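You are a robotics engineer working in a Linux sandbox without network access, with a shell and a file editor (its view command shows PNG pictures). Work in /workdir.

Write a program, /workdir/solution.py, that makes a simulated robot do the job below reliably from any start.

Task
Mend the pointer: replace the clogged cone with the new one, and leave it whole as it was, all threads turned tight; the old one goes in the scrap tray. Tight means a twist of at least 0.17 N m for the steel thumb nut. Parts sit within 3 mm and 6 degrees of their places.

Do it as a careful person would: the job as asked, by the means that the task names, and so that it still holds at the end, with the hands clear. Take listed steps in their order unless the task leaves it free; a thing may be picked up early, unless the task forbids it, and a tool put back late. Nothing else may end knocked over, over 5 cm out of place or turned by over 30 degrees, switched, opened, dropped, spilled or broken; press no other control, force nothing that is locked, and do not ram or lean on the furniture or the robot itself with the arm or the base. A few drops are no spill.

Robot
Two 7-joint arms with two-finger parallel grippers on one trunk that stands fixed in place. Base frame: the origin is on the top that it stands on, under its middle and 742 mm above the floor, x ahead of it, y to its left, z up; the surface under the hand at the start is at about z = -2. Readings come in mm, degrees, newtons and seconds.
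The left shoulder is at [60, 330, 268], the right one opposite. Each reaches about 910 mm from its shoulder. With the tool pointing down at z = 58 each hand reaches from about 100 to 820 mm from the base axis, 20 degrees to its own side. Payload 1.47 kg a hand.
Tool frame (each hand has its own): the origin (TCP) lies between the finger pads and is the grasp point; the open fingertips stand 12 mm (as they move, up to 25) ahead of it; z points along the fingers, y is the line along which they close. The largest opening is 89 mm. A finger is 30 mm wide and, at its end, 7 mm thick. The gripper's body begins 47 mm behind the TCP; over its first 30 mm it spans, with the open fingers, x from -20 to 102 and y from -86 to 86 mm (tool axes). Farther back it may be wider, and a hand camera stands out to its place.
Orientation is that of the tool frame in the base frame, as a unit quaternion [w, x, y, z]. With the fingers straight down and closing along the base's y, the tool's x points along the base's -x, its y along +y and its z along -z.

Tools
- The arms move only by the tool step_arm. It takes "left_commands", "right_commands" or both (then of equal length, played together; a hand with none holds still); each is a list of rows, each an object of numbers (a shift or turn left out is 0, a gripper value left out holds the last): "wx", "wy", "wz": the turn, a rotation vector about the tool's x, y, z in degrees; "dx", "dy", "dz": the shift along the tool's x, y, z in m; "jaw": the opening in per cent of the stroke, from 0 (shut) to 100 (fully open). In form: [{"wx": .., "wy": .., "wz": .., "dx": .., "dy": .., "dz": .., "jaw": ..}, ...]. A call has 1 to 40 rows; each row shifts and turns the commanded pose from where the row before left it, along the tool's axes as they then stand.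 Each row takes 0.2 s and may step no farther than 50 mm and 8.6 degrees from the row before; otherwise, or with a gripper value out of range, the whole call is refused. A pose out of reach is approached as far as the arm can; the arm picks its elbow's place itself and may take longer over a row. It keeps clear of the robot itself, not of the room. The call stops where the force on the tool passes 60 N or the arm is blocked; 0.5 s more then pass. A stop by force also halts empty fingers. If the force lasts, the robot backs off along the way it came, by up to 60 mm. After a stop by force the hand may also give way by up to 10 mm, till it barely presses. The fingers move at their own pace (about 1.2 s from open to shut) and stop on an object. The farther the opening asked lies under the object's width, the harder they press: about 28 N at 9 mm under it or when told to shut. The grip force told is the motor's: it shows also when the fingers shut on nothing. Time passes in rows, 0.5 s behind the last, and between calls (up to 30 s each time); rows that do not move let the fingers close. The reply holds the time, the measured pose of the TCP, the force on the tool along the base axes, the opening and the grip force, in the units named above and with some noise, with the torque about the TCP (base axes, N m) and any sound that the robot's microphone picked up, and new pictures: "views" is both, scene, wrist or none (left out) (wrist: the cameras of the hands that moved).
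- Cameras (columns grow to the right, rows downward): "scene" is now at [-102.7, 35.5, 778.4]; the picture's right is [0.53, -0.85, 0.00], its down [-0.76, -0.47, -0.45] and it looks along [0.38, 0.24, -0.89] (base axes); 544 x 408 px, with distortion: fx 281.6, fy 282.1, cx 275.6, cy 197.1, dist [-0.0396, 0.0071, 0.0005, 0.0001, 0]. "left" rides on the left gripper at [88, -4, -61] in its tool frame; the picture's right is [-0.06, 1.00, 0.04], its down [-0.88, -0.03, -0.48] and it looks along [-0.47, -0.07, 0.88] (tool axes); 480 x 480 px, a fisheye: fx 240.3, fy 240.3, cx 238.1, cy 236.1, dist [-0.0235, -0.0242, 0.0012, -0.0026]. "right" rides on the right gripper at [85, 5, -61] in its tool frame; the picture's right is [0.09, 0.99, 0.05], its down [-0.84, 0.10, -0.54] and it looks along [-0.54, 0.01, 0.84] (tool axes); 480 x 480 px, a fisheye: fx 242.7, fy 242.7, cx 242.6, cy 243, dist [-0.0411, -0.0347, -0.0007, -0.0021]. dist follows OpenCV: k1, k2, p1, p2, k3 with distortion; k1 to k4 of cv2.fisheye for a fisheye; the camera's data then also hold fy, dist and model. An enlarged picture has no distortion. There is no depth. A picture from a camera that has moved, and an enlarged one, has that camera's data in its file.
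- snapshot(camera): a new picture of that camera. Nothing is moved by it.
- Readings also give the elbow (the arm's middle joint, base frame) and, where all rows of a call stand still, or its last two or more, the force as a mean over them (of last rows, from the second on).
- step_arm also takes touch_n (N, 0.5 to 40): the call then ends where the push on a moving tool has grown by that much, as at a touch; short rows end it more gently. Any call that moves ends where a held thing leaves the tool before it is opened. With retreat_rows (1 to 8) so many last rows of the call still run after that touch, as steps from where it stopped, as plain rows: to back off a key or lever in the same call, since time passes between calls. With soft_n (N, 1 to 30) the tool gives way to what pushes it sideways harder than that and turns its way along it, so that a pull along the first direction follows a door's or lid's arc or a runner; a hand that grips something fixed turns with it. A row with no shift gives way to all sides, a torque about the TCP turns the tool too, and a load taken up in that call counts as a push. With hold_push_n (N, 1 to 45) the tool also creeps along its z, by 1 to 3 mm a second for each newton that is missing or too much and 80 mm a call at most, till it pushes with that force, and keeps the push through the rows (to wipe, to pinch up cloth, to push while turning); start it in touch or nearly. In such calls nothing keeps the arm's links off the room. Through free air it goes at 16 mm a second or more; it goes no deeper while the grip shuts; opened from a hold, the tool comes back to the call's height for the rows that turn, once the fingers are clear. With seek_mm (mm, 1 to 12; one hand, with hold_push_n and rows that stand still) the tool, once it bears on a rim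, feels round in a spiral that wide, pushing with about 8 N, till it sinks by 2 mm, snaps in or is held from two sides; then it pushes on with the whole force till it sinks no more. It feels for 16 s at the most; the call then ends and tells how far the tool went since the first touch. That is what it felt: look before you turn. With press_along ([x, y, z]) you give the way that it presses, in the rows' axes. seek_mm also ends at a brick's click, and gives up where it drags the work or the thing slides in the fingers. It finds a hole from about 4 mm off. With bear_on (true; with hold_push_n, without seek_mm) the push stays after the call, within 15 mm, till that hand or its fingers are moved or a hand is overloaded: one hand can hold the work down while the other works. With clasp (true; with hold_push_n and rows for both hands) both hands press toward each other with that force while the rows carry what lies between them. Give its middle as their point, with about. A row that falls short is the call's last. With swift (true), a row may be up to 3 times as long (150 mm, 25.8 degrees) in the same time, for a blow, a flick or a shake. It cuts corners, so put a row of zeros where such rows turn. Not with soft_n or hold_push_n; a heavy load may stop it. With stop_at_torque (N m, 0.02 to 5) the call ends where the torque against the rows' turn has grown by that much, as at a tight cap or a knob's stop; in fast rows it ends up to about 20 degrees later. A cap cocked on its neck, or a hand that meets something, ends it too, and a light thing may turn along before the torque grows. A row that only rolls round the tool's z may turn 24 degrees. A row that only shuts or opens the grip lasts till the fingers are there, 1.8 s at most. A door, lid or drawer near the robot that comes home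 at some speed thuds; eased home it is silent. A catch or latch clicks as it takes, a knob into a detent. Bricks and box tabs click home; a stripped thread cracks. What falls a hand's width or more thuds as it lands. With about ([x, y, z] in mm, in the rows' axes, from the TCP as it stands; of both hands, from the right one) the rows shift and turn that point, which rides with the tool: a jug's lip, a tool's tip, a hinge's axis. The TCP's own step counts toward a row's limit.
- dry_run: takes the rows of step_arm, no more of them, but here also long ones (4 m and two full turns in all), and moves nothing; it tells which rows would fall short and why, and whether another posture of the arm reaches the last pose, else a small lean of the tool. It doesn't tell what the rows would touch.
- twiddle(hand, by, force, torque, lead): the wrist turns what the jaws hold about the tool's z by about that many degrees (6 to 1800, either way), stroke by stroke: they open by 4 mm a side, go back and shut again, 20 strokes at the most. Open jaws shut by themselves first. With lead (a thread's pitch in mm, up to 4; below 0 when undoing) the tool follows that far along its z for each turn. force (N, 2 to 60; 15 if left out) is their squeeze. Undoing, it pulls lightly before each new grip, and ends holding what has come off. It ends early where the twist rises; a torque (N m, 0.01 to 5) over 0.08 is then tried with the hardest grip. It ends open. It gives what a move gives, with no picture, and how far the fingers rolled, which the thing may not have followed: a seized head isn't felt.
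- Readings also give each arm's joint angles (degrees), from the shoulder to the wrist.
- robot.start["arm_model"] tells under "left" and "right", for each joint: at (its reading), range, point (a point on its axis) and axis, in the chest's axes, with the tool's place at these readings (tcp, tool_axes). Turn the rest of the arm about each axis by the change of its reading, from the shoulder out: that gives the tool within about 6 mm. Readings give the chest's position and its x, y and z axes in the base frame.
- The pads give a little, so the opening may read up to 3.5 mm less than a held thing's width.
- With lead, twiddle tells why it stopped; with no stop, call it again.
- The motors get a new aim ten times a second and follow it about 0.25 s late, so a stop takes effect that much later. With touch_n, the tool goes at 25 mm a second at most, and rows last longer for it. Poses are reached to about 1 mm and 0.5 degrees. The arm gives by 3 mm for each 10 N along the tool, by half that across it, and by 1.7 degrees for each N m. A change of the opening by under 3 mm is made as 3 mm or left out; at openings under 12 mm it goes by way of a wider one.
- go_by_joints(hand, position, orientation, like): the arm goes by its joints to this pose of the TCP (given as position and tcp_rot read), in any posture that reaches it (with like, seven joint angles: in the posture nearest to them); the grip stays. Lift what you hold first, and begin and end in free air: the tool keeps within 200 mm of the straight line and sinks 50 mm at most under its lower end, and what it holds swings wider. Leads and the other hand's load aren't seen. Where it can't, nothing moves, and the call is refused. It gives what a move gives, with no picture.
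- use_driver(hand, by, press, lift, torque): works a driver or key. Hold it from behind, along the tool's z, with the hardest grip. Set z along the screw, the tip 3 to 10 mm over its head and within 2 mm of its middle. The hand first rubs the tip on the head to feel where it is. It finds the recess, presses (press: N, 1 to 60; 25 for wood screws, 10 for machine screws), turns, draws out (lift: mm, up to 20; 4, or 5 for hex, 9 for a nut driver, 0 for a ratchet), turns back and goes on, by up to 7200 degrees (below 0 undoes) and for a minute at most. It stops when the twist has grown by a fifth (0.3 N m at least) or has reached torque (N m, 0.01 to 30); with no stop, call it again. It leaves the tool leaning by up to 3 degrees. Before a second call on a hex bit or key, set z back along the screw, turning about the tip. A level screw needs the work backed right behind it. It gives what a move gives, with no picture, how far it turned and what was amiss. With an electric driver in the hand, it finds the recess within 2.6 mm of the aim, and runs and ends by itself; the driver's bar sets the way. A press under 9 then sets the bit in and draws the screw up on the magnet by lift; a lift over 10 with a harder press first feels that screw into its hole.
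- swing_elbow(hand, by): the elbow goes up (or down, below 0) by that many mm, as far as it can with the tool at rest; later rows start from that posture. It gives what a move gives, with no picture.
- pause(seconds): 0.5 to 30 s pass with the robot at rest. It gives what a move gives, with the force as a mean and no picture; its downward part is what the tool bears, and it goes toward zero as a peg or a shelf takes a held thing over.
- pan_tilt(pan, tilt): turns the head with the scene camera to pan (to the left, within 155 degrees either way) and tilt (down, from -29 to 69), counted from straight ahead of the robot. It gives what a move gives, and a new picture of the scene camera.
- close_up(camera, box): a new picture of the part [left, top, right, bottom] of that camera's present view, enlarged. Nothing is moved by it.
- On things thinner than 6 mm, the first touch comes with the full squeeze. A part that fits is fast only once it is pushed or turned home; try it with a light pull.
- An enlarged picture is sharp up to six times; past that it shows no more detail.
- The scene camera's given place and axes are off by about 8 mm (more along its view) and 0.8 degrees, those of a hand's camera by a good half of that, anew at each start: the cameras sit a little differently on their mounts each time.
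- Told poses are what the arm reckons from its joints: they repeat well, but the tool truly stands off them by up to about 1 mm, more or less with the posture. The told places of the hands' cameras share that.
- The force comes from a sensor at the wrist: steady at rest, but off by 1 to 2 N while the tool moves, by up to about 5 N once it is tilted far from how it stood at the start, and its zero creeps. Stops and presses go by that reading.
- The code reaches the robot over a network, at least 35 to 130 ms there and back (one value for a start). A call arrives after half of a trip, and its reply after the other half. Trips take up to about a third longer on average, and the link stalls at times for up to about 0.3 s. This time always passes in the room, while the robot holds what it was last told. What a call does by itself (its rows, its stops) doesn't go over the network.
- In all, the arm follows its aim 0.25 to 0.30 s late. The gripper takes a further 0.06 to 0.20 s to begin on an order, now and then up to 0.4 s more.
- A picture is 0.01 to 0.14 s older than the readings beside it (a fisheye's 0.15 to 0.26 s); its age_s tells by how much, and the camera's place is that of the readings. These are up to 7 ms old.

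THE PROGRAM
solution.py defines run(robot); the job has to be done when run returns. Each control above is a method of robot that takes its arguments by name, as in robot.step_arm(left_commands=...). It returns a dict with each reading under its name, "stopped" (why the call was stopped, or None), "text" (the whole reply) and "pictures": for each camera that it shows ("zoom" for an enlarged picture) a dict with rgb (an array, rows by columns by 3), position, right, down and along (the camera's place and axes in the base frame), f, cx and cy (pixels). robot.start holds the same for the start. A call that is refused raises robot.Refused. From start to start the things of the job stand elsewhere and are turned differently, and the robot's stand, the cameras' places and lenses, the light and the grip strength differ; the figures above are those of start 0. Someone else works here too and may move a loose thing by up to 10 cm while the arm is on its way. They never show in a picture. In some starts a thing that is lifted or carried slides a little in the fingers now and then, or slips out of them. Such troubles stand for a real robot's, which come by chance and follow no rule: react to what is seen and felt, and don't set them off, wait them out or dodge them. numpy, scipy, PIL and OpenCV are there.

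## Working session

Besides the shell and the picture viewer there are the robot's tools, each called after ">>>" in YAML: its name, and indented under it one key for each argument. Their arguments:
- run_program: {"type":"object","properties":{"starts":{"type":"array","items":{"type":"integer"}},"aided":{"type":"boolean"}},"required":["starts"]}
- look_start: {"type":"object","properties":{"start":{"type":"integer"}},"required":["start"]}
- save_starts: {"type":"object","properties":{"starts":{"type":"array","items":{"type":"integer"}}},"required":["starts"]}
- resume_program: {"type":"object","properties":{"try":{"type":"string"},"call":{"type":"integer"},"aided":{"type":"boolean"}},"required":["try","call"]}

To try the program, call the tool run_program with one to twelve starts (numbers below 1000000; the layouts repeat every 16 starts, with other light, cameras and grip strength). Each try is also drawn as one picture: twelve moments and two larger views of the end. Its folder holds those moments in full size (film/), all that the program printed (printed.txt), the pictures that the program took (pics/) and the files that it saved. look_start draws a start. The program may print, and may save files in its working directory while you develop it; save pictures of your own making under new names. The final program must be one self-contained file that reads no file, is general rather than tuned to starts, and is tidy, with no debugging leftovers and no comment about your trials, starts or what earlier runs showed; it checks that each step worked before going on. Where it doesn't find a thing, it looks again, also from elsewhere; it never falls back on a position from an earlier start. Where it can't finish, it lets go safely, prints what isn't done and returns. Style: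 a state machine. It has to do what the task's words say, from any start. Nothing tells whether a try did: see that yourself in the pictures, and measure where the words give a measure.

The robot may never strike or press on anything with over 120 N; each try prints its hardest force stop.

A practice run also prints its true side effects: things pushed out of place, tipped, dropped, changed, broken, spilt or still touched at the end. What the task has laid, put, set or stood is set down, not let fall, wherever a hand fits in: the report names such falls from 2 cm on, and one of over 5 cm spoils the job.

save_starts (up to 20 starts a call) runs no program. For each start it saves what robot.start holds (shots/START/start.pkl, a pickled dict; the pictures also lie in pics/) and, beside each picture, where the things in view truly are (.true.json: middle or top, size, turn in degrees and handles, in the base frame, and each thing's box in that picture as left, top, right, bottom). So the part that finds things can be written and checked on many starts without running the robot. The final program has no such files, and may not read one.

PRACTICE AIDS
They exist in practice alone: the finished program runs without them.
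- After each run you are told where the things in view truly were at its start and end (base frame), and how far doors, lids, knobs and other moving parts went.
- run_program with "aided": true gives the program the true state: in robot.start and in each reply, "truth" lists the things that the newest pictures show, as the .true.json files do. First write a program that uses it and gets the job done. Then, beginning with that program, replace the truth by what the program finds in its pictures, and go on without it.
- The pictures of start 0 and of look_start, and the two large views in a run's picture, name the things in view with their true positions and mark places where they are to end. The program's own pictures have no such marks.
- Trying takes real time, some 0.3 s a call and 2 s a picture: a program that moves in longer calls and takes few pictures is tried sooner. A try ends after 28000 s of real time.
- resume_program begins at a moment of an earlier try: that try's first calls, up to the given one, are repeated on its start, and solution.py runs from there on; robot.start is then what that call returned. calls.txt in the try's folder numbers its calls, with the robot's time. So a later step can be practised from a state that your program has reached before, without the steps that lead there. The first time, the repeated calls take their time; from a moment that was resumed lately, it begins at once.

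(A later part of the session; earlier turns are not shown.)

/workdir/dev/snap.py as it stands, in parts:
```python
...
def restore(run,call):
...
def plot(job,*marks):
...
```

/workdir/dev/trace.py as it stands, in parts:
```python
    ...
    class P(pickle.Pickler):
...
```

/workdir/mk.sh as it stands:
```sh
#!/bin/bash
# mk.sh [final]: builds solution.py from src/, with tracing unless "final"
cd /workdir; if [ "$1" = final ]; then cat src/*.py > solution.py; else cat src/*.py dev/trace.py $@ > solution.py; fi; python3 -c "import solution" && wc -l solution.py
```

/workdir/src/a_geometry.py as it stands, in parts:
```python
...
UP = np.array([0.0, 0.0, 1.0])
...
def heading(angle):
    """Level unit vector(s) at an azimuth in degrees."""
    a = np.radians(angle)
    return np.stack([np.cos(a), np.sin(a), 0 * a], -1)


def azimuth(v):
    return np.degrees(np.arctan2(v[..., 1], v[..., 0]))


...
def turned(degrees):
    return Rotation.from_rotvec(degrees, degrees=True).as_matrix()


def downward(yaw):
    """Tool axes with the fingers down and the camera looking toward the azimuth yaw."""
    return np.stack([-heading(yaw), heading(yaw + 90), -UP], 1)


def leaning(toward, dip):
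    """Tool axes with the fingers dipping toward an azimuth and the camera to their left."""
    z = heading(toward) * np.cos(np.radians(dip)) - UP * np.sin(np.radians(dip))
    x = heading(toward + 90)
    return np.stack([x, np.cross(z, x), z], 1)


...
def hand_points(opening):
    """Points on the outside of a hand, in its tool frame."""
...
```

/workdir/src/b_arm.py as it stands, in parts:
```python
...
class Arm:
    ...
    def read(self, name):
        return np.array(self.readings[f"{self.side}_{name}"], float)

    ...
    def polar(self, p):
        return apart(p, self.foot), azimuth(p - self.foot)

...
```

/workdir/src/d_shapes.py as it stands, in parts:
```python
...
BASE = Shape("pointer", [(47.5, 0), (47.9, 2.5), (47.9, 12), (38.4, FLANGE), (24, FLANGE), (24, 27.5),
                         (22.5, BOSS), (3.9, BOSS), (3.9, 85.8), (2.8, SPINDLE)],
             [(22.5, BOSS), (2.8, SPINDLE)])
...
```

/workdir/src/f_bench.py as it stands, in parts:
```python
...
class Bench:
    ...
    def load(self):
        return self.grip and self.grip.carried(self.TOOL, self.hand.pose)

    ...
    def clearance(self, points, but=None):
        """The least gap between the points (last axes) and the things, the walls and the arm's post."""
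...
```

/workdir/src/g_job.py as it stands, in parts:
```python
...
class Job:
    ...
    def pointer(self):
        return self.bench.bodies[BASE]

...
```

>>> run_program:
  starts: [1,3,5,7,11]
  aided: true

```text
start 1: the program ran to its end; ended at 480 s after 291 calls; force stops 0; side effects: none; picture: runs/037_start1/film.png
truly, at the start (base frame, mm): new cone middle [247.0, 512.0, 13.0], turned -169.0 degrees; pointer hood middle [228.0, 343.0, 64.0], turned -87.0 degrees; scrap tray top [299.0, 207.0, 2.0], turned -95.0 degrees; tone block middle [465.0, 32.0, 9.0], turned 47.0 degrees; tone block middle [377.0, 73.0, 9.0], turned -131.0 degrees; tone block middle [279.0, 76.0, 9.0], turned -58.0 degrees; tone block middle [485.0, -100.0, 9.0], turned 165.0 degrees; scrap tray middle [299.0, 207.0, 12.0], turned -95.0 degrees; tone scale frame middle [334.0, -120.0, 5.0], turned -77.0 degrees; tone block middle [474.0, -228.0, 9.0], turned -77.0 degrees; pointer base middle [228.0, 343.0, 41.0], turned -87.0 degrees; leaflet middle [463.0, 480.0, 138.0], turned -83.0 degrees
truly, at the end (base frame, mm): new cone middle [276.0, 419.0, 13.0], turned -173.0 degrees; pointer hood middle [170.0, 179.0, 43.0], turned -106.0 degrees; clogged cone middle [299.0, 208.0, 17.0], turned -116.0 degrees; scrap tray top [299.0, 207.0, 2.0], turned -95.0 degrees; pointer base middle [251.0, 344.0, 41.0], turned -86.0 degrees; leaflet middle [463.0, 480.0, 138.0], turned -83.0 degrees; scrap tray middle [299.0, 207.0, 12.0], turned -95.0 degrees; tone block middle [360.0, -316.0, 9.0], turned -4.0 degrees; tone block middle [453.0, -336.0, 9.0], turned -138.0 degrees; tone block middle [279.0, 76.0, 9.0], turned -58.0 degrees; tone block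 middle [474.0, -228.0, 9.0], turned -77.0 degrees; tone block middle [377.0, 73.0, 9.0], turned -131.0 degrees; tone scale frame middle [334.0, -120.0, 5.0], turned -77.0 degrees; tone block middle [485.0, -100.0, 9.0], turned 165.0 degrees; tone block middle [465.0, 32.0, 9.0], turned 47.0 degrees
SET_ON: the new cone does not go on
SET_ON: the left hand was stopped: stopped in row 10 (left hand): the held thing left the tool; the commanded pose is now the measured one
Not done.

start 3: the program ran to its end; ended at 149 s after 99 calls; force stops 0; side effects: none; picture: runs/037_start3/film.png
truly, at the start (base frame, mm): new cone middle [345.0, 342.0, 8.0], turned -133.0 degrees; pointer hood middle [307.0, 186.0, 61.0], turned -104.0 degrees; scrap tray top [270.0, 43.0, -4.0], turned -80.0 degrees; leaflet middle [506.0, 164.0, 118.0], turned -98.0 degrees; tone block middle [374.0, -83.0, 4.0], turned -167.0 degrees; tone block middle [423.0, -192.0, 4.0], turned -7.0 degrees; pointer base middle [307.0, 186.0, 38.0], turned -104.0 degrees; scrap tray middle [270.0, 43.0, 5.0], turned -80.0 degrees; tone block middle [248.0, -76.0, 4.0], turned -100.0 degrees
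truly, at the end (base frame, mm): new cone middle [345.0, 342.0, 8.0], turned -133.0 degrees; clamp collar middle [307.0, 186.0, 62.0], turned -104.0 degrees; steel thumb nut middle [307.0, 186.0, 78.0], turned -165.0 degrees; pointer hood middle [154.0, 89.0, 39.0], turned -105.0 degrees; clogged cone middle [307.0, 187.0, 38.0], turned -104.0 degrees; scrap tray top [270.0, 43.0, -4.0], turned -80.0 degrees; pointer base middle [307.0, 186.0, 38.0], turned -104.0 degrees; scrap tray middle [270.0, 43.0, 5.0], turned -80.0 degrees; leaflet middle [506.0, 164.0, 118.0], turned -98.0 degrees; tone block middle [248.0, -76.0, 4.0], turned -100.0 degrees; tone block middle [374.0, -83.0, 4.0], turned -167.0 degrees; tone block middle [423.0, -192.0, 4.0], turned -7.0 degrees; tone scale frame middle [236.0, -289.0, 0.0], turned -97.0 degrees
UNDO_NUT: the right hand cannot reach its aim
UNDO_NUT: the right hand cannot reach its aim
UNDO_NUT: the right hand cannot reach its aim
Not done.

start 5: the program ran to its end; ended at 689 s after 395 calls; force stops 0; side effects: none; picture: runs/037_start5/film.png
truly, at the start (base frame, mm): new cone middle [152.0, 466.0, 8.0], turned -145.0 degrees; pointer hood middle [187.0, 349.0, 58.0], turned -76.0 degrees; scrap tray top [243.0, 185.0, -3.0], turned -58.0 degrees; tone block middle [468.0, -18.0, 5.0], turned 4.0 degrees; tone block middle [402.0, -82.0, 5.0], turned -148.0 degrees; tone block middle [358.0, 45.0, 5.0], turned -141.0 degrees; tone block middle [480.0, -183.0, 5.0], turned -82.0 degrees; tone scale frame middle [304.0, -151.0, 1.0], turned -75.0 degrees; tone block middle [238.0, 36.0, 5.0], turned -87.0 degrees; scrap tray middle [243.0, 185.0, 7.0], turned -58.0 degrees
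truly, at the end (base frame, mm): new cone middle [187.0, 349.0, 36.0], turned 165.0 degrees; pointer hood middle [187.0, 348.0, 58.0], turned -78.0 degrees; clogged cone middle [245.0, 187.0, 12.0], turned -120.0 degrees; scrap tray top [243.0, 185.0, -3.0], turned -58.0 degrees; leaflet middle [422.0, 444.0, 126.0], turned -77.0 degrees; pointer base middle [187.0, 348.0, 36.0], turned -75.0 degrees; scrap tray middle [243.0, 185.0, 7.0], turned -58.0 degrees; tone block middle [482.0, -330.0, 5.0], turned -75.0 degrees; tone block middle [313.0, -408.0, 5.0], turned 35.0 degrees; tone scale frame middle [304.0, -151.0, 1.0], turned -75.0 degrees; tone block middle [480.0, -183.0, 5.0], turned -82.0 degrees; tone block middle [402.0, -82.0, 5.0], turned -148.0 degrees; tone block middle [238.0, 36.0, 5.0], turned -87.0 degrees; tone block middle [358.0, 45.0, 5.0], turned -141.0 degrees; tone block middle [468.0, -18.0, 5.0], turned 4.0 degrees
The nut is tightened with 0.27 N m.
The pointer is mended, and the clogged cone is in the scrap tray.

start 7: the program ran to its end; ended at 675 s after 373 calls; force stops 0; side effects: none; picture: runs/037_start7/film.png
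truly, at the start (base frame, mm): new cone middle [168.0, 189.0, 10.0], turned -133.0 degrees; pointer hood middle [304.0, 74.0, 62.0], turned -103.0 degrees; scrap tray top [324.0, 287.0, -2.0], turned 82.0 degrees; leaflet middle [569.0, 85.0, 136.0], turned -94.0 degrees; scrap tray middle [324.0, 287.0, 7.0], turned 82.0 degrees; pointer base middle [304.0, 74.0, 39.0], turned -103.0 degrees; tone block middle [337.0, -134.0, 6.0], turned -112.0 degrees; tone block middle [244.0, -134.0, 6.0], turned -38.0 degrees; tone block middle [400.0, -256.0, 6.0], turned 33.0 degrees
truly, at the end (base frame, mm): new cone middle [305.0, 73.0, 40.0], turned -127.0 degrees; pointer hood middle [305.0, 73.0, 62.0], turned -103.0 degrees; clogged cone middle [323.0, 284.0, 14.0], turned -65.0 degrees; scrap tray top [324.0, 287.0, -2.0], turned 82.0 degrees; pointer base middle [305.0, 73.0, 39.0], turned -103.0 degrees; leaflet middle [569.0, 85.0, 136.0], turned -94.0 degrees; tone block middle [400.0, -256.0, 6.0], turned 33.0 degrees; tone block middle [337.0, -134.0, 6.0], turned -112.0 degrees; tone block middle [244.0, -134.0, 6.0], turned -38.0 degrees; scrap tray middle [324.0, 287.0, 7.0], turned 82.0 degrees; tone block middle [425.0, -387.0, 6.0], turned 172.0 degrees; tone scale frame middle [294.0, -430.0, 2.0], turned -97.0 degrees; tone block middle [403.0, -480.0, 6.0], turned -63.0 degrees
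The nut is tightened with 0.25 N m.
The pointer is mended, and the clogged cone is in the scrap tray.

start 11: the program ran to its end; ended at 64 s after 47 calls; force stops 0; side effects: none; picture: runs/037_start11/film.png
truly, at the start (base frame, mm): new cone middle [21.0, 185.0, 12.0], turned 45.0 degrees; pointer hood middle [188.0, 185.0, 62.0], turned -76.0 degrees; scrap tray top [212.0, 45.0, 0.0], turned -103.0 degrees; leaflet middle [415.0, 282.0, 134.0], turned -96.0 degrees; tone block middle [313.0, -82.0, 8.0], turned -66.0 degrees; tone block middle [382.0, -193.0, 8.0], turned -28.0 degrees; scrap tray middle [212.0, 45.0, 10.0], turned -103.0 degrees; tone block middle [201.0, -92.0, 8.0], turned -134.0 degrees
truly, at the end (base frame, mm): new cone middle [21.0, 185.0, 12.0], turned 45.0 degrees; pointer hood middle [188.0, 185.0, 62.0], turned -76.0 degrees; scrap tray top [212.0, 45.0, 0.0], turned -103.0 degrees; pointer base middle [188.0, 185.0, 40.0], turned -76.0 degrees; scrap tray middle [212.0, 45.0, 10.0], turned -103.0 degrees; tone block middle [201.0, -92.0, 8.0], turned -134.0 degrees; leaflet middle [415.0, 282.0, 134.0], turned -96.0 degrees; tone block middle [313.0, -82.0, 8.0], turned -66.0 degrees; tone block middle [382.0, -193.0, 8.0], turned -28.0 degrees; tone scale frame middle [204.0, -297.0, 4.0], turned -87.0 degrees
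PULL_HOOD: the right hand was stopped: stopped in row 19 (right hand): the arm was blocked (arm near the robot's body); the commanded pose is now the measured one
RECOVER: the right hand was stopped: stopped in row 3 (right hand): the arm was blocked (arm near the robot's body); the commanded pose is now the measured one
RECOVER: the right hand cannot reach its aim
RECOVER: the right hand cannot reach its aim
Not done.
```

```bash
cd /workdir; for s in 3 11; do echo "-- $s"; grep -B1 "TROUBLE" runs/037_start$s/log.txt | grep "^[0-9]" | sed -E 's/ +/ /g; s/right hand out of reach, approached as far as the arm can//' | cut -c1-260; done; grep -h " r .*apply " runs/037_start3/log.txt | head -1| sed -E 's/ +/ /g'; echo; awk '/^[0-9]+ t/{n=$0} /TRUE leaflet/{print n; print}' runs/037_start5/log.txt | sed -E 's/ +/ /g' | cut -c1-150; dev/l 037_start1 "== set_on" 36 130
```

```text
-- 3
69 t102 r undo_nut/hold_base/apply/feel_to [260.4 154.3 61.3] y-55.2 F [1.1 0.5 1.7] T0.02 w0.0 J [ -41 -44 116 142 -8 -13 -22 -146] : row 3 (row 3: the arm would meet the robot's body; short by 4.0 mm and 0.0 degrees)
79 t118 r undo_nut/hold_base/apply/feel_to [261.9 154.7 57. ] y-55.4 F [0.9 0.5 1.9] T0.02 w0.0 J [ -42 -45 117 142 -9 -14 -21 -143] : row 4 (row 4: the arm would meet the robot's body; short by 5.0 mm and 0.0 degrees)
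99 t149 r undo_nut/hold_base/apply/feel_to [262.2 155.1 57.4] y-55.4 F [1. 0.3 1.5] T0.03 w0.0 J [ -42 -46 114 141 -17 -14 -14 -142] : row 4 (row 4: the arm would meet the robot's body; short by 4.0 mm and 0.0 degrees)
-- 11
38 t54 r pull_hood/hold_base/apply [141.6 137.3 121.3] y-43.8 F [ 1. 0.8 -1.7] T0.04 w0.0 J [ -5 -37 103 151 30 -6 -57 -261] stopped in row 19 (right hand): the arm was blocked (arm near the robot's body); the commanded pose is now the measured one
41 t58 r recover/withdraw/move [131.9 127.6 135. ] y-43.8 F [ 1.3 0.5 -2. ] T0.08 w0.0 J [ 2 -39 97 153 31 -2 -57 -285] stopped in row 3 (right hand): the arm was blocked (arm near the robot's body); the commanded pose is now the measured one
44 t61 r recover/withdraw/move [127.4 122.3 138.8] y-43.9 F [ 1.3 0.4 -2. ] T0.07 w0.0 J [ 5 -39 94 154 31 -1 -57 -296] : row 1 (row 1: the arm would meet the robot's body; short by 8.0 mm and 0.0 degrees)
47 t64 r recover/withdraw/move [127.2 122.6 138.8] y-43.9 F [ 1.3 0.2 -1.9] T0.09 w0.0 J [ 5 -39 94 154 31 0 -57 -296] : row 1 (row 1: the arm would meet the robot's body; short by 16.0 mm and 0.0 degrees)
35 t50 r pull_hood/hold_base/apply [252.6 149.5 70.5] y-55.5 F [1. 0.5 1.7] T0.02 w0.0 J [ 38 19 36 133 -105 36 40 -221] 

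4 t7 l survey/take_posture [358.4 304. 344.3] y-94.9 F [0. 0.6 0.3] T0.01 w88.8 J [ 2 -34 1 128 0 86 89 333] 
 TRUE leaflet [411.0, 442.0, 126.0] -78.0 0 [-7.0, 259.0]
36 t57 l make_room/slide_pointer/feel_to [263.6 359.2 47.6] y-166.6 F [-3.2 -0.6 -4. ] T0.03 w52.4 J [ 110 -39 -105 141 139 -54 -127 499] 
 TRUE leaflet [419.0, 443.0, 126.0] -77.0 0 [-7.0, 259.0]
37 t58 l make_room/slide_pointer/feel_to [265.5 359.7 47.3] y-166.6 F [-2.9 -2.4 -1.9] T0.00 w52.4 J [ 110 -40 -105 141 138 -54 -127 500] 
 TRUE leaflet [420.0, 443.0, 126.0] -77.0 0 [-7.0, 259.0]
386 t672 l slide_back/slide_pointer/feel_to [265.4 358.9 44.3] y-167.1 F [0.4 0.2 1.4] T0.03 w88.8 J [ 104 -64 -94 145 120 -71 -107 573] TOUCH
 TRUE leaflet [422.0, 444.0, 126.0] -77.0 0 [-7.0, 259.0]
== set_on 189
190 t366 l travel/carry [248.6 314.2 142.9] y-96.2 F [ 0.5 0.2 -0.7] T0.00 w35.0 
 TRUE new cone [249.0, 316.0, 133.0] 159.0 0 [117.0, 148.0]
 TRUE new cone [249.0, 317.0, 132.0] 159.0 0 [117.0, 148.0]
 191 fit look_at pointer [249.61 345.27 -1. ] d [0.41 0.17 0. ] size 0.986 tilt 0.0 sup 0.61 agree 0.80
 192 fit check_grip new cone [248.64 317.45 118. ] d [-0.01 -0.09 0. ] size 0.978 tilt 0.3 sup 0.99 agree 0.93
 193 fit look_at pointer [249.83 344.89 -1. ] d [ 0.22 -0.38 0. ] size 0.986 tilt 0.0 sup 0.64 agree 0.81
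 194 fit set_on spindle's tip [249.88 344.8 74.92] d [ 0.05 -0.1 0. ] size 0.986 tilt 0.0 sup 0.81 agree 0.81
195 t368 l set_on/move [251.5 340.6 110.9] y-96.2 F [ 0.4 0.2 -0.6] T-0.01 w35.0 
 TRUE new cone [252.0, 342.0, 100.0] 159.0 5 [83.0, 117.0]
196 t370 l set_on/feel_to [251. 341. 110.4] y-96.2 F [0.2 0. 0.7] T-0.01 w35.0 TOUCH
 TRUE new cone [251.0, 343.0, 99.0] 159.0 5 [82.0, 116.0]
 197 fit check_grip new cone [251.1 344.88 84.94] d [ 0.06 0.53 -0.56] size 0.978 tilt 4.4 sup 1.00 agree 0.81
198 t371 l set_on/move [252.1 340.7 112.2] y-96.2 F [ 0.7 0. -0.7] T0.00 w35.0 
 TRUE new cone [253.0, 342.0, 101.0] 159.0 5 [84.0, 118.0]
199 t372 l set_on/move [253.6 340.2 111.7] y-96.2 F [ 0.3 0.1 -0.9] T-0.01 w35.0 
 TRUE new cone [254.0, 342.0, 101.0] 159.0 5 [84.0, 117.0]
200 t374 l set_on/feel_to [253.6 340.2 111.3] y-96.1 F [0. 0.4 0.6] T0.00 w35.0 TOUCH
 TRUE new cone [254.0, 342.0, 100.0] 159.0 5 [83.0, 117.0]
 201 fit check_grip new cone [253.66 343.72 86.34] d [-0.04 -0.35 -0.5 ] size 0.978 tilt 4.4 sup 0.98 agree 0.95
202 t375 l set_on/move [253.6 340.2 112. ] y-96.1 F [ 0.5 0.1 -0.9] T-0.01 w35.0 
 TRUE new cone [254.0, 342.0, 101.0] 159.0 4 [84.0, 118.0]
203 t376 l set_on/move [252.5 342. 112.4] y-96.1 F [ 0.4 0.1 -0.8] T0.00 w35.0 
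 TRUE new cone [253.0, 344.0, 101.0] 159.0 4 [84.0, 118.0]
204 t378 l set_on/feel_to [252.5 341.9 111.5] y-96.2 F [0.1 0.4 1. ] T0.00 w35.0 TOUCH
 TRUE new cone [253.0, 344.0, 100.0] 159.0 4 [83.0, 117.0]
 205 fit check_grip new cone [252.59 345.66 86.17] d [0.03 0.23 0.13] size 0.978 tilt 4.4 sup 0.99 agree 0.96
206 t379 l set_on/move [252.6 341.9 112.1] y-96.1 F [ 0.6 0.5 -0.5] T-0.01 w35.0 
 TRUE new cone [253.0, 343.0, 101.0] 159.0 4 [84.0, 118.0]
207 t380 l set_on/move [251.5 341.5 111.6] y-96.1 F [ 0.7 0.4 -0.6] T-0.01 w35.0 
 TRUE new cone [252.0, 343.0, 101.0] 159.0 4 [84.0, 117.0]
208 t382 l set_on/feel_to [250.6 341.9 104.4] y-96.1 F [-2.1 -1.6 0.2] T0.01 w35.0 
 TRUE new cone [251.0, 344.0, 93.0] 159.0 4 [76.0, 110.0]
209 t384 l set_on/feel_to [250.3 342.3 93.2] y-96.1 F [-0.3 0.4 -0.1] T0.00 w35.0 TOUCH
 TRUE new cone [251.0, 344.0, 82.0] 159.0 4 [65.0, 99.0]
 210 fit check_grip new cone [250.26 345.89 67.82] d [-0.01 -0.14 -0.04] size 0.978 tilt 4.3 sup 0.75 agree 0.94
```

```bash
cd /workdir; python3 - <<'EOF'
import pickle,numpy as np
np.set_printoptions(precision=2,suppress=True,linewidth=200)
s=pickle.load(open('shots/0/start.pkl','rb')); m=s['arm_model']['right']
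for k,v in m.items(): print(k,np.array(v).round(2).tolist())
print([k for k in s['arm_model']])
EOF
```

```text
at [36.85, 12.75, 5.92, 94.87, -1.38, 72.44, -136.91]
range [[-175.0, 175.0], [-116.0, 118.0], [-175.0, 175.0], [-3.0, 181.0], [-175.0, 175.0], [-95.0, 178.0], [-175.0, 175.0]]
point [[60.0, -330.0, 0.0], [60.0, -330.0, 0.0], [111.7, -291.2, 285.8], [149.2, -256.4, 274.3], [406.2, -18.9, 244.9], [406.2, -18.9, 244.9], [461.8, 33.0, 147.9]]
axis [[0.0, 0.0, 1.0], [-0.6, 0.8, 0.0], [0.18, 0.13, 0.98], [-0.68, 0.74, 0.02], [0.7, 0.65, -0.3], [-0.68, 0.73, -0.0], [0.0, 0.0, -1.0]]Traceback (most recent call last):
  File "<stdin>", line 4, in <module>
numpy._core._exceptions._UFuncOutputCastingError: Cannot cast ufunc 'multiply' output from dtype('float64') to dtype('bool') with casting rule 'same_kind'
```

View /workdir/runs/037_start11/film.png

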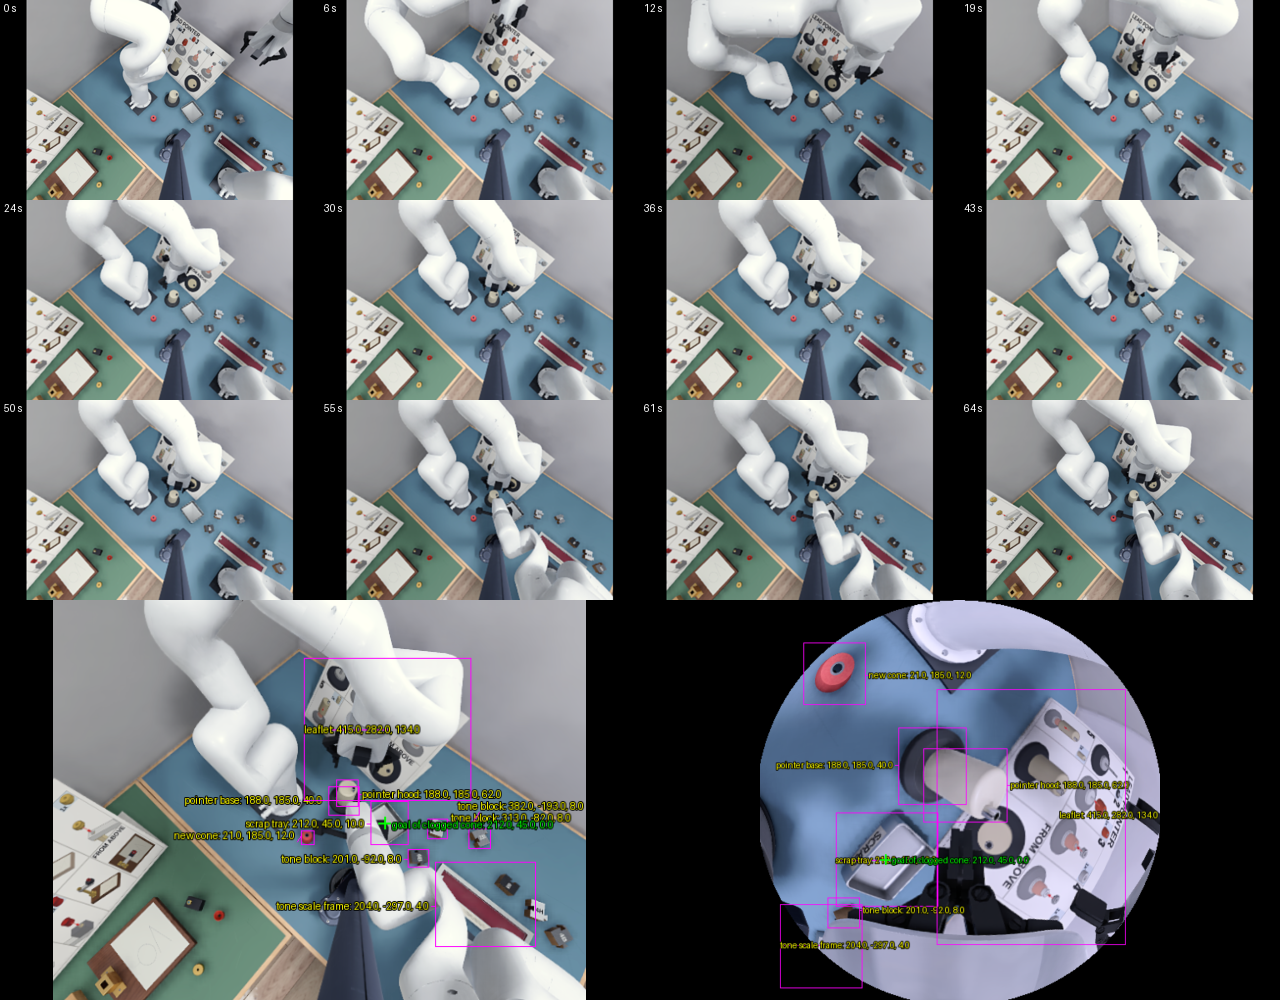

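```bash
cd /workdir; cat > dev/kin.py <<'EOF'
import pickle,numpy as np,sys
exec(open('/workdir/src/a_geometry.py').read())
from scipy.optimize import least_squares
np.set_printoptions(precision=0,suppress=True,linewidth=200)
_s=pickle.load(open('/workdir/shots/0/start.pkl','rb'))
def fk(side,q):
    m=_s['arm_model'][side]; R=np.eye(3); t=np.zeros(3); P=[]
    for a,p,d in zip(m['axis'],np.array(m['point']),np.array(q)-m['at']):
        P.append(R@p+t); r=turned(np.array(a)/np.linalg.norm(a)*d); t=R@(p-r@p)+t; R=R@r
    c=np.array([0,0,268.]); return R@m['tcp']+t+c,R@np.array(m['tool_axes']).T,np.array(P)+c
def ik(side,p,ax,like):
    rg=np.array(_s['arm_model'][side]['range']).T
    def f(q):
        a,b,_=fk(side,q); return np.r_[a-p,5*Rotation.from_matrix(b.T@ax).as_rotvec(degrees=True),0.02*(q-like)]
    r=least_squares(f,np.clip(like,rg[0]+1,rg[1]-1),bounds=rg); return r.x,np.abs(r.fun[:6]).max()
L={0:(231,-12),1:(195,4),2:(315,-13),3:(285,-30),4:(287,9),5:(195,8),6:(308,15),7:(353,-46),8:(353,-55),9:(249,10),10:(200,18),11:(193,-48),12:(251,28),14:(351,3)}
LF=np.array([60,330,0.]); RF=np.array([60,-330,0.])
EOF
python3 - <<'EOF'
exec(open('/workdir/dev/kin.py').read())
for like0 in ([0,10,0,135,-110,35,20],[0,10,0,135,110,35,-175],[0,10,0,135,70,-35,-150]):
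  print(like0)
  for k in (8,7,11,3,2,1,12):
    r,a=L[k]; p=LF+r*heading(a); nat=azimuth(p-RF)
    o=[]
    for tw in (nat-15,nat+15):
        ax=leaning(tw,45); tcp=p-33*heading(tw)+25*UP-24*ax[:,2]
        like=np.array(like0,float); like[0]=nat
        q,e=ik('right',tcp,ax,like); P=fk('right',q)[2]; o.append('%s e%.0f wr%s'%(q,e,P[4]))
    print(k,*o)
EOF
```

```text
[0, 10, 0, 135, -110, 35, 20]
8 [  63.    1.    3.  158. -146.   26.   74.] e0 wr[159. -99. 268.] [ -42.   44.   74.  154. -166.   16.   16.] e0 wr[ 284. -180.  231.]
7 [  54.    8.    8.  149. -144.   24.   70.] e0 wr[198. -64. 267.] [ -29.   40.   68.  144. -167.   14.   24.] e0 wr[ 315. -137.  239.]
11 [  66.   16.   12.  138. -140.   23.   62.] e0 wr[134.  15. 264.] [   3.   40.   60.  132. -165.   11.   28.] e0 wr[260. -12. 241.]
3 [  53.   22.   13.  130. -136.   21.   56.] e0 wr[222.  23. 261.] [   0.   42.   54.  124. -161.    9.   25.] e0 wr[338. -23. 239.]
2 [  52.   34.   11.  111. -123.   17.   40.] e0 wr[281.  80. 251.] [  16.   48.   40.  103. -146.    1.   14.] e0 wr[393.  36. 229.]
1 [  65.   39.    9.  103. -116.   15.   32.] e0 wr[208. 143. 245.] [  36.   51.   32.   94. -136.   -3.    7.] e0 wr[326. 124. 223.]
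12 [ 64.  55.  13.  79. -88.  16.  -1.] e0 wr[231. 216. 216.] [  72.   79.  -32.   32. -110.  -40.   34.] e0 wr[341. 252. 246.]
[0, 10, 0, 135, 110, 35, -175]
8 [ 57.  27.  26. 168.  37. -62. -92.] e0 wr[  68. -158.  163.] [ 153.  -65. -105.  170.   28.  -55. -175.] e0 wr[ 135. -164.  212.]
7 [ 52.  28.  26. 159.  38. -56. -99.] e0 wr[  97. -107.  163.] [ -17.   49.   67.  162.   17.  -45. -154.] e0 wr[ 170. -143.  193.]
11 [ 160.   54.  -66.  136.  146.   18. -175.] e0 wr[ 12.  23. 212.] [   8.   49.   65.  151.   22.  -40. -156.] e0 wr[124. -61. 195.]
3 [ 140.   54.  -62.  128.  142.   15. -175.] e0 wr[100.  62. 212.] [   3.   50.   62.  143.   26.  -36. -158.] e0 wr[193. -40. 197.]
2 [ 116.   52.  -46.  107.  133.    5. -175.] e0 wr[156. 141. 212.] [  14.   52.   56.  122.   37.  -26. -167.] e0 wr[243.  45. 205.]
1 [ 116.   52.  -36.   97.  127.   -1. -175.] e0 wr[ 71. 187. 212.] [  33.   53.   52.  112.   45.  -22. -174.] e0 wr[174. 115. 211.]
12 [  77.   64.   18.   66.   90.  -28. -175.] e16 wr[ 96. 269. 200.] [  71.   55.    7.   80.   71.    6. -175.] e0 wr[202. 220. 212.]
[0, 10, 0, 135, 70, -35, -150]
8 [ 58.  27.  25. 168.  36. -62. -92.] e0 wr[  69. -159.  163.] [ 154.  -62. -106.  170.   26.  -53. -172.] e0 wr[ 135. -167.  209.]
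7 [ 54.  28.  24. 159.  37. -55. -98.] e0 wr[  97. -108.  163.] [  13.   28.   29.  162.  -19.  -45. -111.] e0 wr[ 203. -180.  166.]
11 [  70.   31.   23.  148.   40.  -49. -106.] e0 wr[ 37. -45. 165.] [  20.   37.   48.  153.   -0.  -37. -129.] e0 wr[146. -80. 175.]
3 [  59.   34.   22.  139.   43.  -45. -112.] e0 wr[107.  -3. 167.] [  10.   41.   50.  145.    8.  -33. -137.] e0 wr[205. -59. 180.]
2 [  62.   41.   17.  117.   54.  -35. -126.] e0 wr[153.  92. 173.] [  18.   48.   48.  125.   23.  -24. -149.] e0 wr[248.  28. 189.]
1 [  78.   45.   12.  107.   61.  -29. -133.] e0 wr[ 74. 145. 177.] [  36.   50.   45.  115.   30.  -20. -155.] e0 wr[181.  98. 194.]
12 [ 104.   63.  -31.   82.   54.    1. -105.] e0 wr[123. 221. 165.] [  64.   55.   17.   82.   55.    1. -166.] e0 wr[204. 212. 204.]
```

```bash
cd /workdir; python3 - <<'EOF'
exec(open('/workdir/dev/kin.py').read())
import glob
for r,z,dip,like in ((350,335,45,[10,-30,10,120,-130,-20,45]),(330,335,45,[10,-30,10,120,-170,-30,80]),(380,300,30,[10,-30,10,120,-130,10,45]),(380,200,45,[10,-30,10,120,-130,10,45])):
    q,e=ik('right',RF+r*heading(10)+z*UP,leaning(10,dip),np.array(like,float)); print(q,e,fk('right',q)[2][[3,4]].ravel())
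    q0=ik('right',RF+300*heading(10)+335*UP,downward(-50),np.array([10,-35,0,130,0,82,-120.]))[0]
    print('  ',*[fk('right',q0+s*(q-q0))[0] for s in np.linspace(0,1,6)])
for f in sorted(glob.glob('/workdir/shots/*/start.pkl'))[:40:3]:
    s=pickle.load(open(f,'rb')); print(f.split('/')[-2],np.array(s['right_position']),np.array(s['right_joint angles']),end='; ')
EOF
```

```text
[ -17.  -36.   11.  135. -152.  -39.   59.] 0.004809758169623087 [ -62. -282.  535.  285. -330.  556.]
   [ 355. -278.  335.] [ 463. -371.  409.] [ 525. -366.  507.] [ 537. -289.  530.] [ 499. -233.  449.] [ 405. -269.  335.]
[   3.  -38.    2.  136. -173.  -38.   82.] 0.0016953764789491288 [ -81. -337.  530.  267. -304.  563.]
   [ 355. -278.  335.] [ 465. -366.  415.] [ 524. -339.  519.] [ 522. -242.  534.] [ 469. -195.  441.] [ 385. -273.  335.]
[   5.  -40.   -8.  152. -143.  -11.   43.] 0.003184156632485256 [ -88. -351.  526.  259. -351.  468.]
   [ 355. -278.  335.] [ 434. -373.  365.] [ 492. -399.  419.] [ 519. -357.  441.] [ 501. -292.  396.] [ 434. -264.  300.]
[   4.  -24.   -6.  151. -142.  -11.   42.] 0.003858955514814679 [ -12. -340.  557.  308. -343.  411.]
   [ 355. -278.  335.] [ 439. -372.  345.] [ 506. -396.  374.] [ 542. -353.  367.] [ 521. -289.  300.] [ 434. -264.  200.]
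0 [462.  33. 266.] [  37.   13.    6.   95.   -1.   72. -137.]; 11 [462.  10. 326.] [  30.   10.   12.   89.   -2.   81. -138.]; 14 [389.  49. 340.] [  46.    5.    3.   93.   -0.   82. -131.]; 2 [462.  30. 279.] [  34.   12.    9.   93.   -2.   74. -137.]; 3 [494.   2. 340.] [  23.   15.   18.   81.   -4.   85. -140.]; 43 [387.  61. 241.] [  45.    7.    6.  106.   -1.   67. -129.]; 6 [390.  31. 290.] [  44.    2.    4.  104.   -0.   74. -132.]; 9 [463.   5. 337.] [  30.    9.   11.   88.   -2.   83. -139.]; 
```

```bash
cd /workdir; python3 - <<'EOF'
exec(open('/workdir/dev/snap.py').read())
ims=[]
for r in ('037_start11','037_start3','037_start1','037_start7'):
    S_,V=pickle.load(open('runs/%s/snap.pkl'%r,'rb')); job=restore(r,sorted(S_)[0]); t=job.bench.table
    print(r,[(y,int(t.cells[:,int((y+450)/5),0][t.to_wall[:,int((y+450)/5)]>0].max())) for y in (-330,-200,0,200,400)])
    ims.append(cv2.resize(plot(job),None,fx=.6,fy=.6,interpolation=cv2.INTER_AREA))
cv2.imwrite('/tmp/m.png',np.vstack([np.hstack(ims[:2]),np.hstack(ims[2:])]))
EOF
```

```text
037_start11 [(-330, 570), (-200, 570), (0, 570), (200, 565), (400, 565)]
037_start3 [(-330, 615), (-200, 635), (0, 670), (200, 700), (400, 730)]
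037_start1 [(-330, 710), (-200, 770), (0, 725), (200, 670), (400, 530)]
037_start7 [(-330, 620), (-200, 635), (0, 655), (200, 675), (400, 690)]
```

View /tmp/m.png

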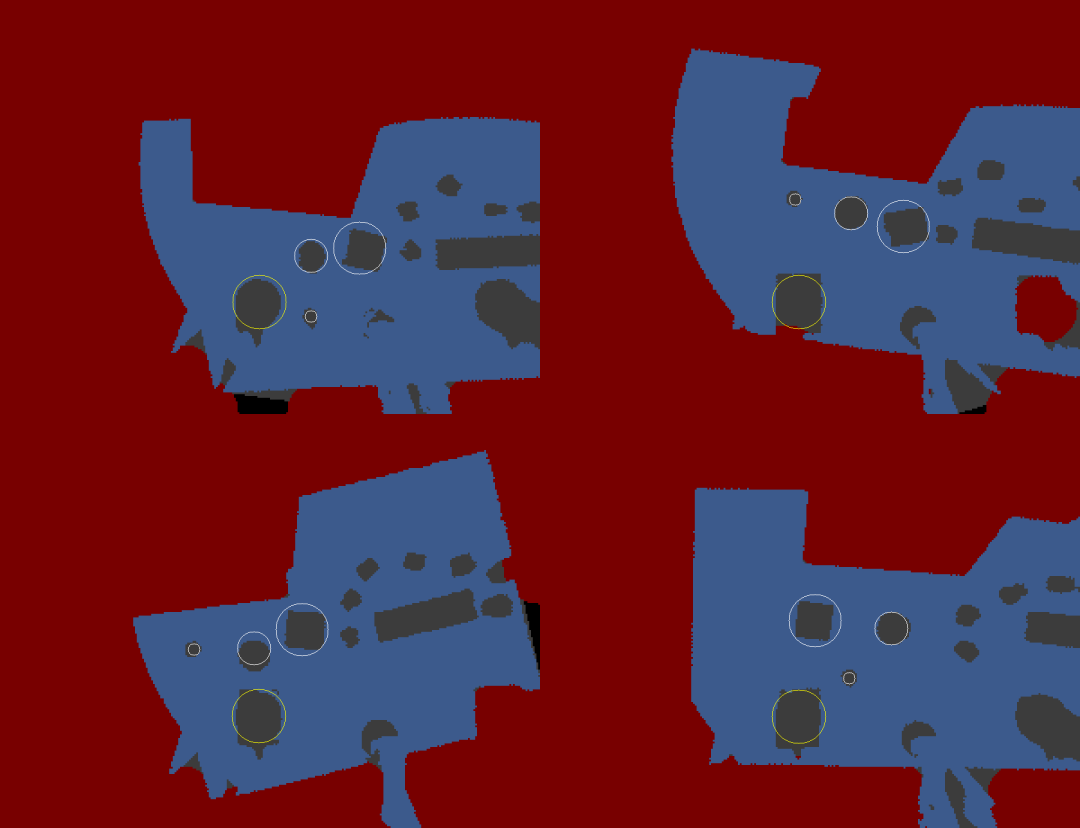

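```bash
cd /workdir; python3 - <<'EOF'
exec(open('/workdir/dev/snap.py').read())
for r,r0 in (('037_start5',128),('037_start1',168)):
    S_,V=pickle.load(open('runs/%s/snap.pkl'%r,'rb')); job=restore(r,sorted(S_)[0]); b=job.bench; h=job.hand
    be=h.polar(job.pointer.place)[1]
    for roll in (-200,-175,-160,-145,-130):
        ax=downward(be+roll)@turned((0,-18,0))
        print(r,roll,[round(float(b.clearance(h.foot+rr*heading(be)-13*heading(be+roll)+(b.z+52)*UP+hand_points(o)@ax.T,BASE))) for rr,o in ((r0,75),(185,75),(195,75))])
import json,glob
for s in (5,21,37,53):
    for f in glob.glob(f'shots/{s}/pics/*scene*.true.json'):
        t=json.load(open(f)); t=t.get('things',t) if isinstance(t,dict) else t
        print(s,[(x['name'][:8],x['centre'][:2],x['yaw']) for x in t if 'centre' in x and x['name'] in('leaflet','pointer base','new cone','scrap tray')])
EOF
```

```text
037_start5 -200 [32, -19, -28]
037_start5 -175 [33, -26, -36]
037_start5 -160 [34, -26, -35]
037_start5 -145 [27, -15, -25]
037_start5 -130 [15, 5, -4]
037_start1 -200 [25, 20, 11]
037_start1 -175 [25, 18, 8]
037_start1 -160 [25, 20, 10]
037_start1 -145 [30, 25, 21]
037_start1 -130 [34, 30, 29]
5 [('new cone', [152.0, 466.0], -145.0), ('scrap tr', [243.0, 185.0], -58.0)]
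21 [('new cone', [152.0, 466.0], -145.0), ('scrap tr', [242.0, 185.0], -58.0)]
37 [('new cone', [152.0, 466.0], -145.0), ('scrap tr', [242.0, 185.0], -58.0)]
53 [('new cone', [152.0, 466.0], -145.0), ('scrap tr', [243.0, 185.0], -58.0)]
```

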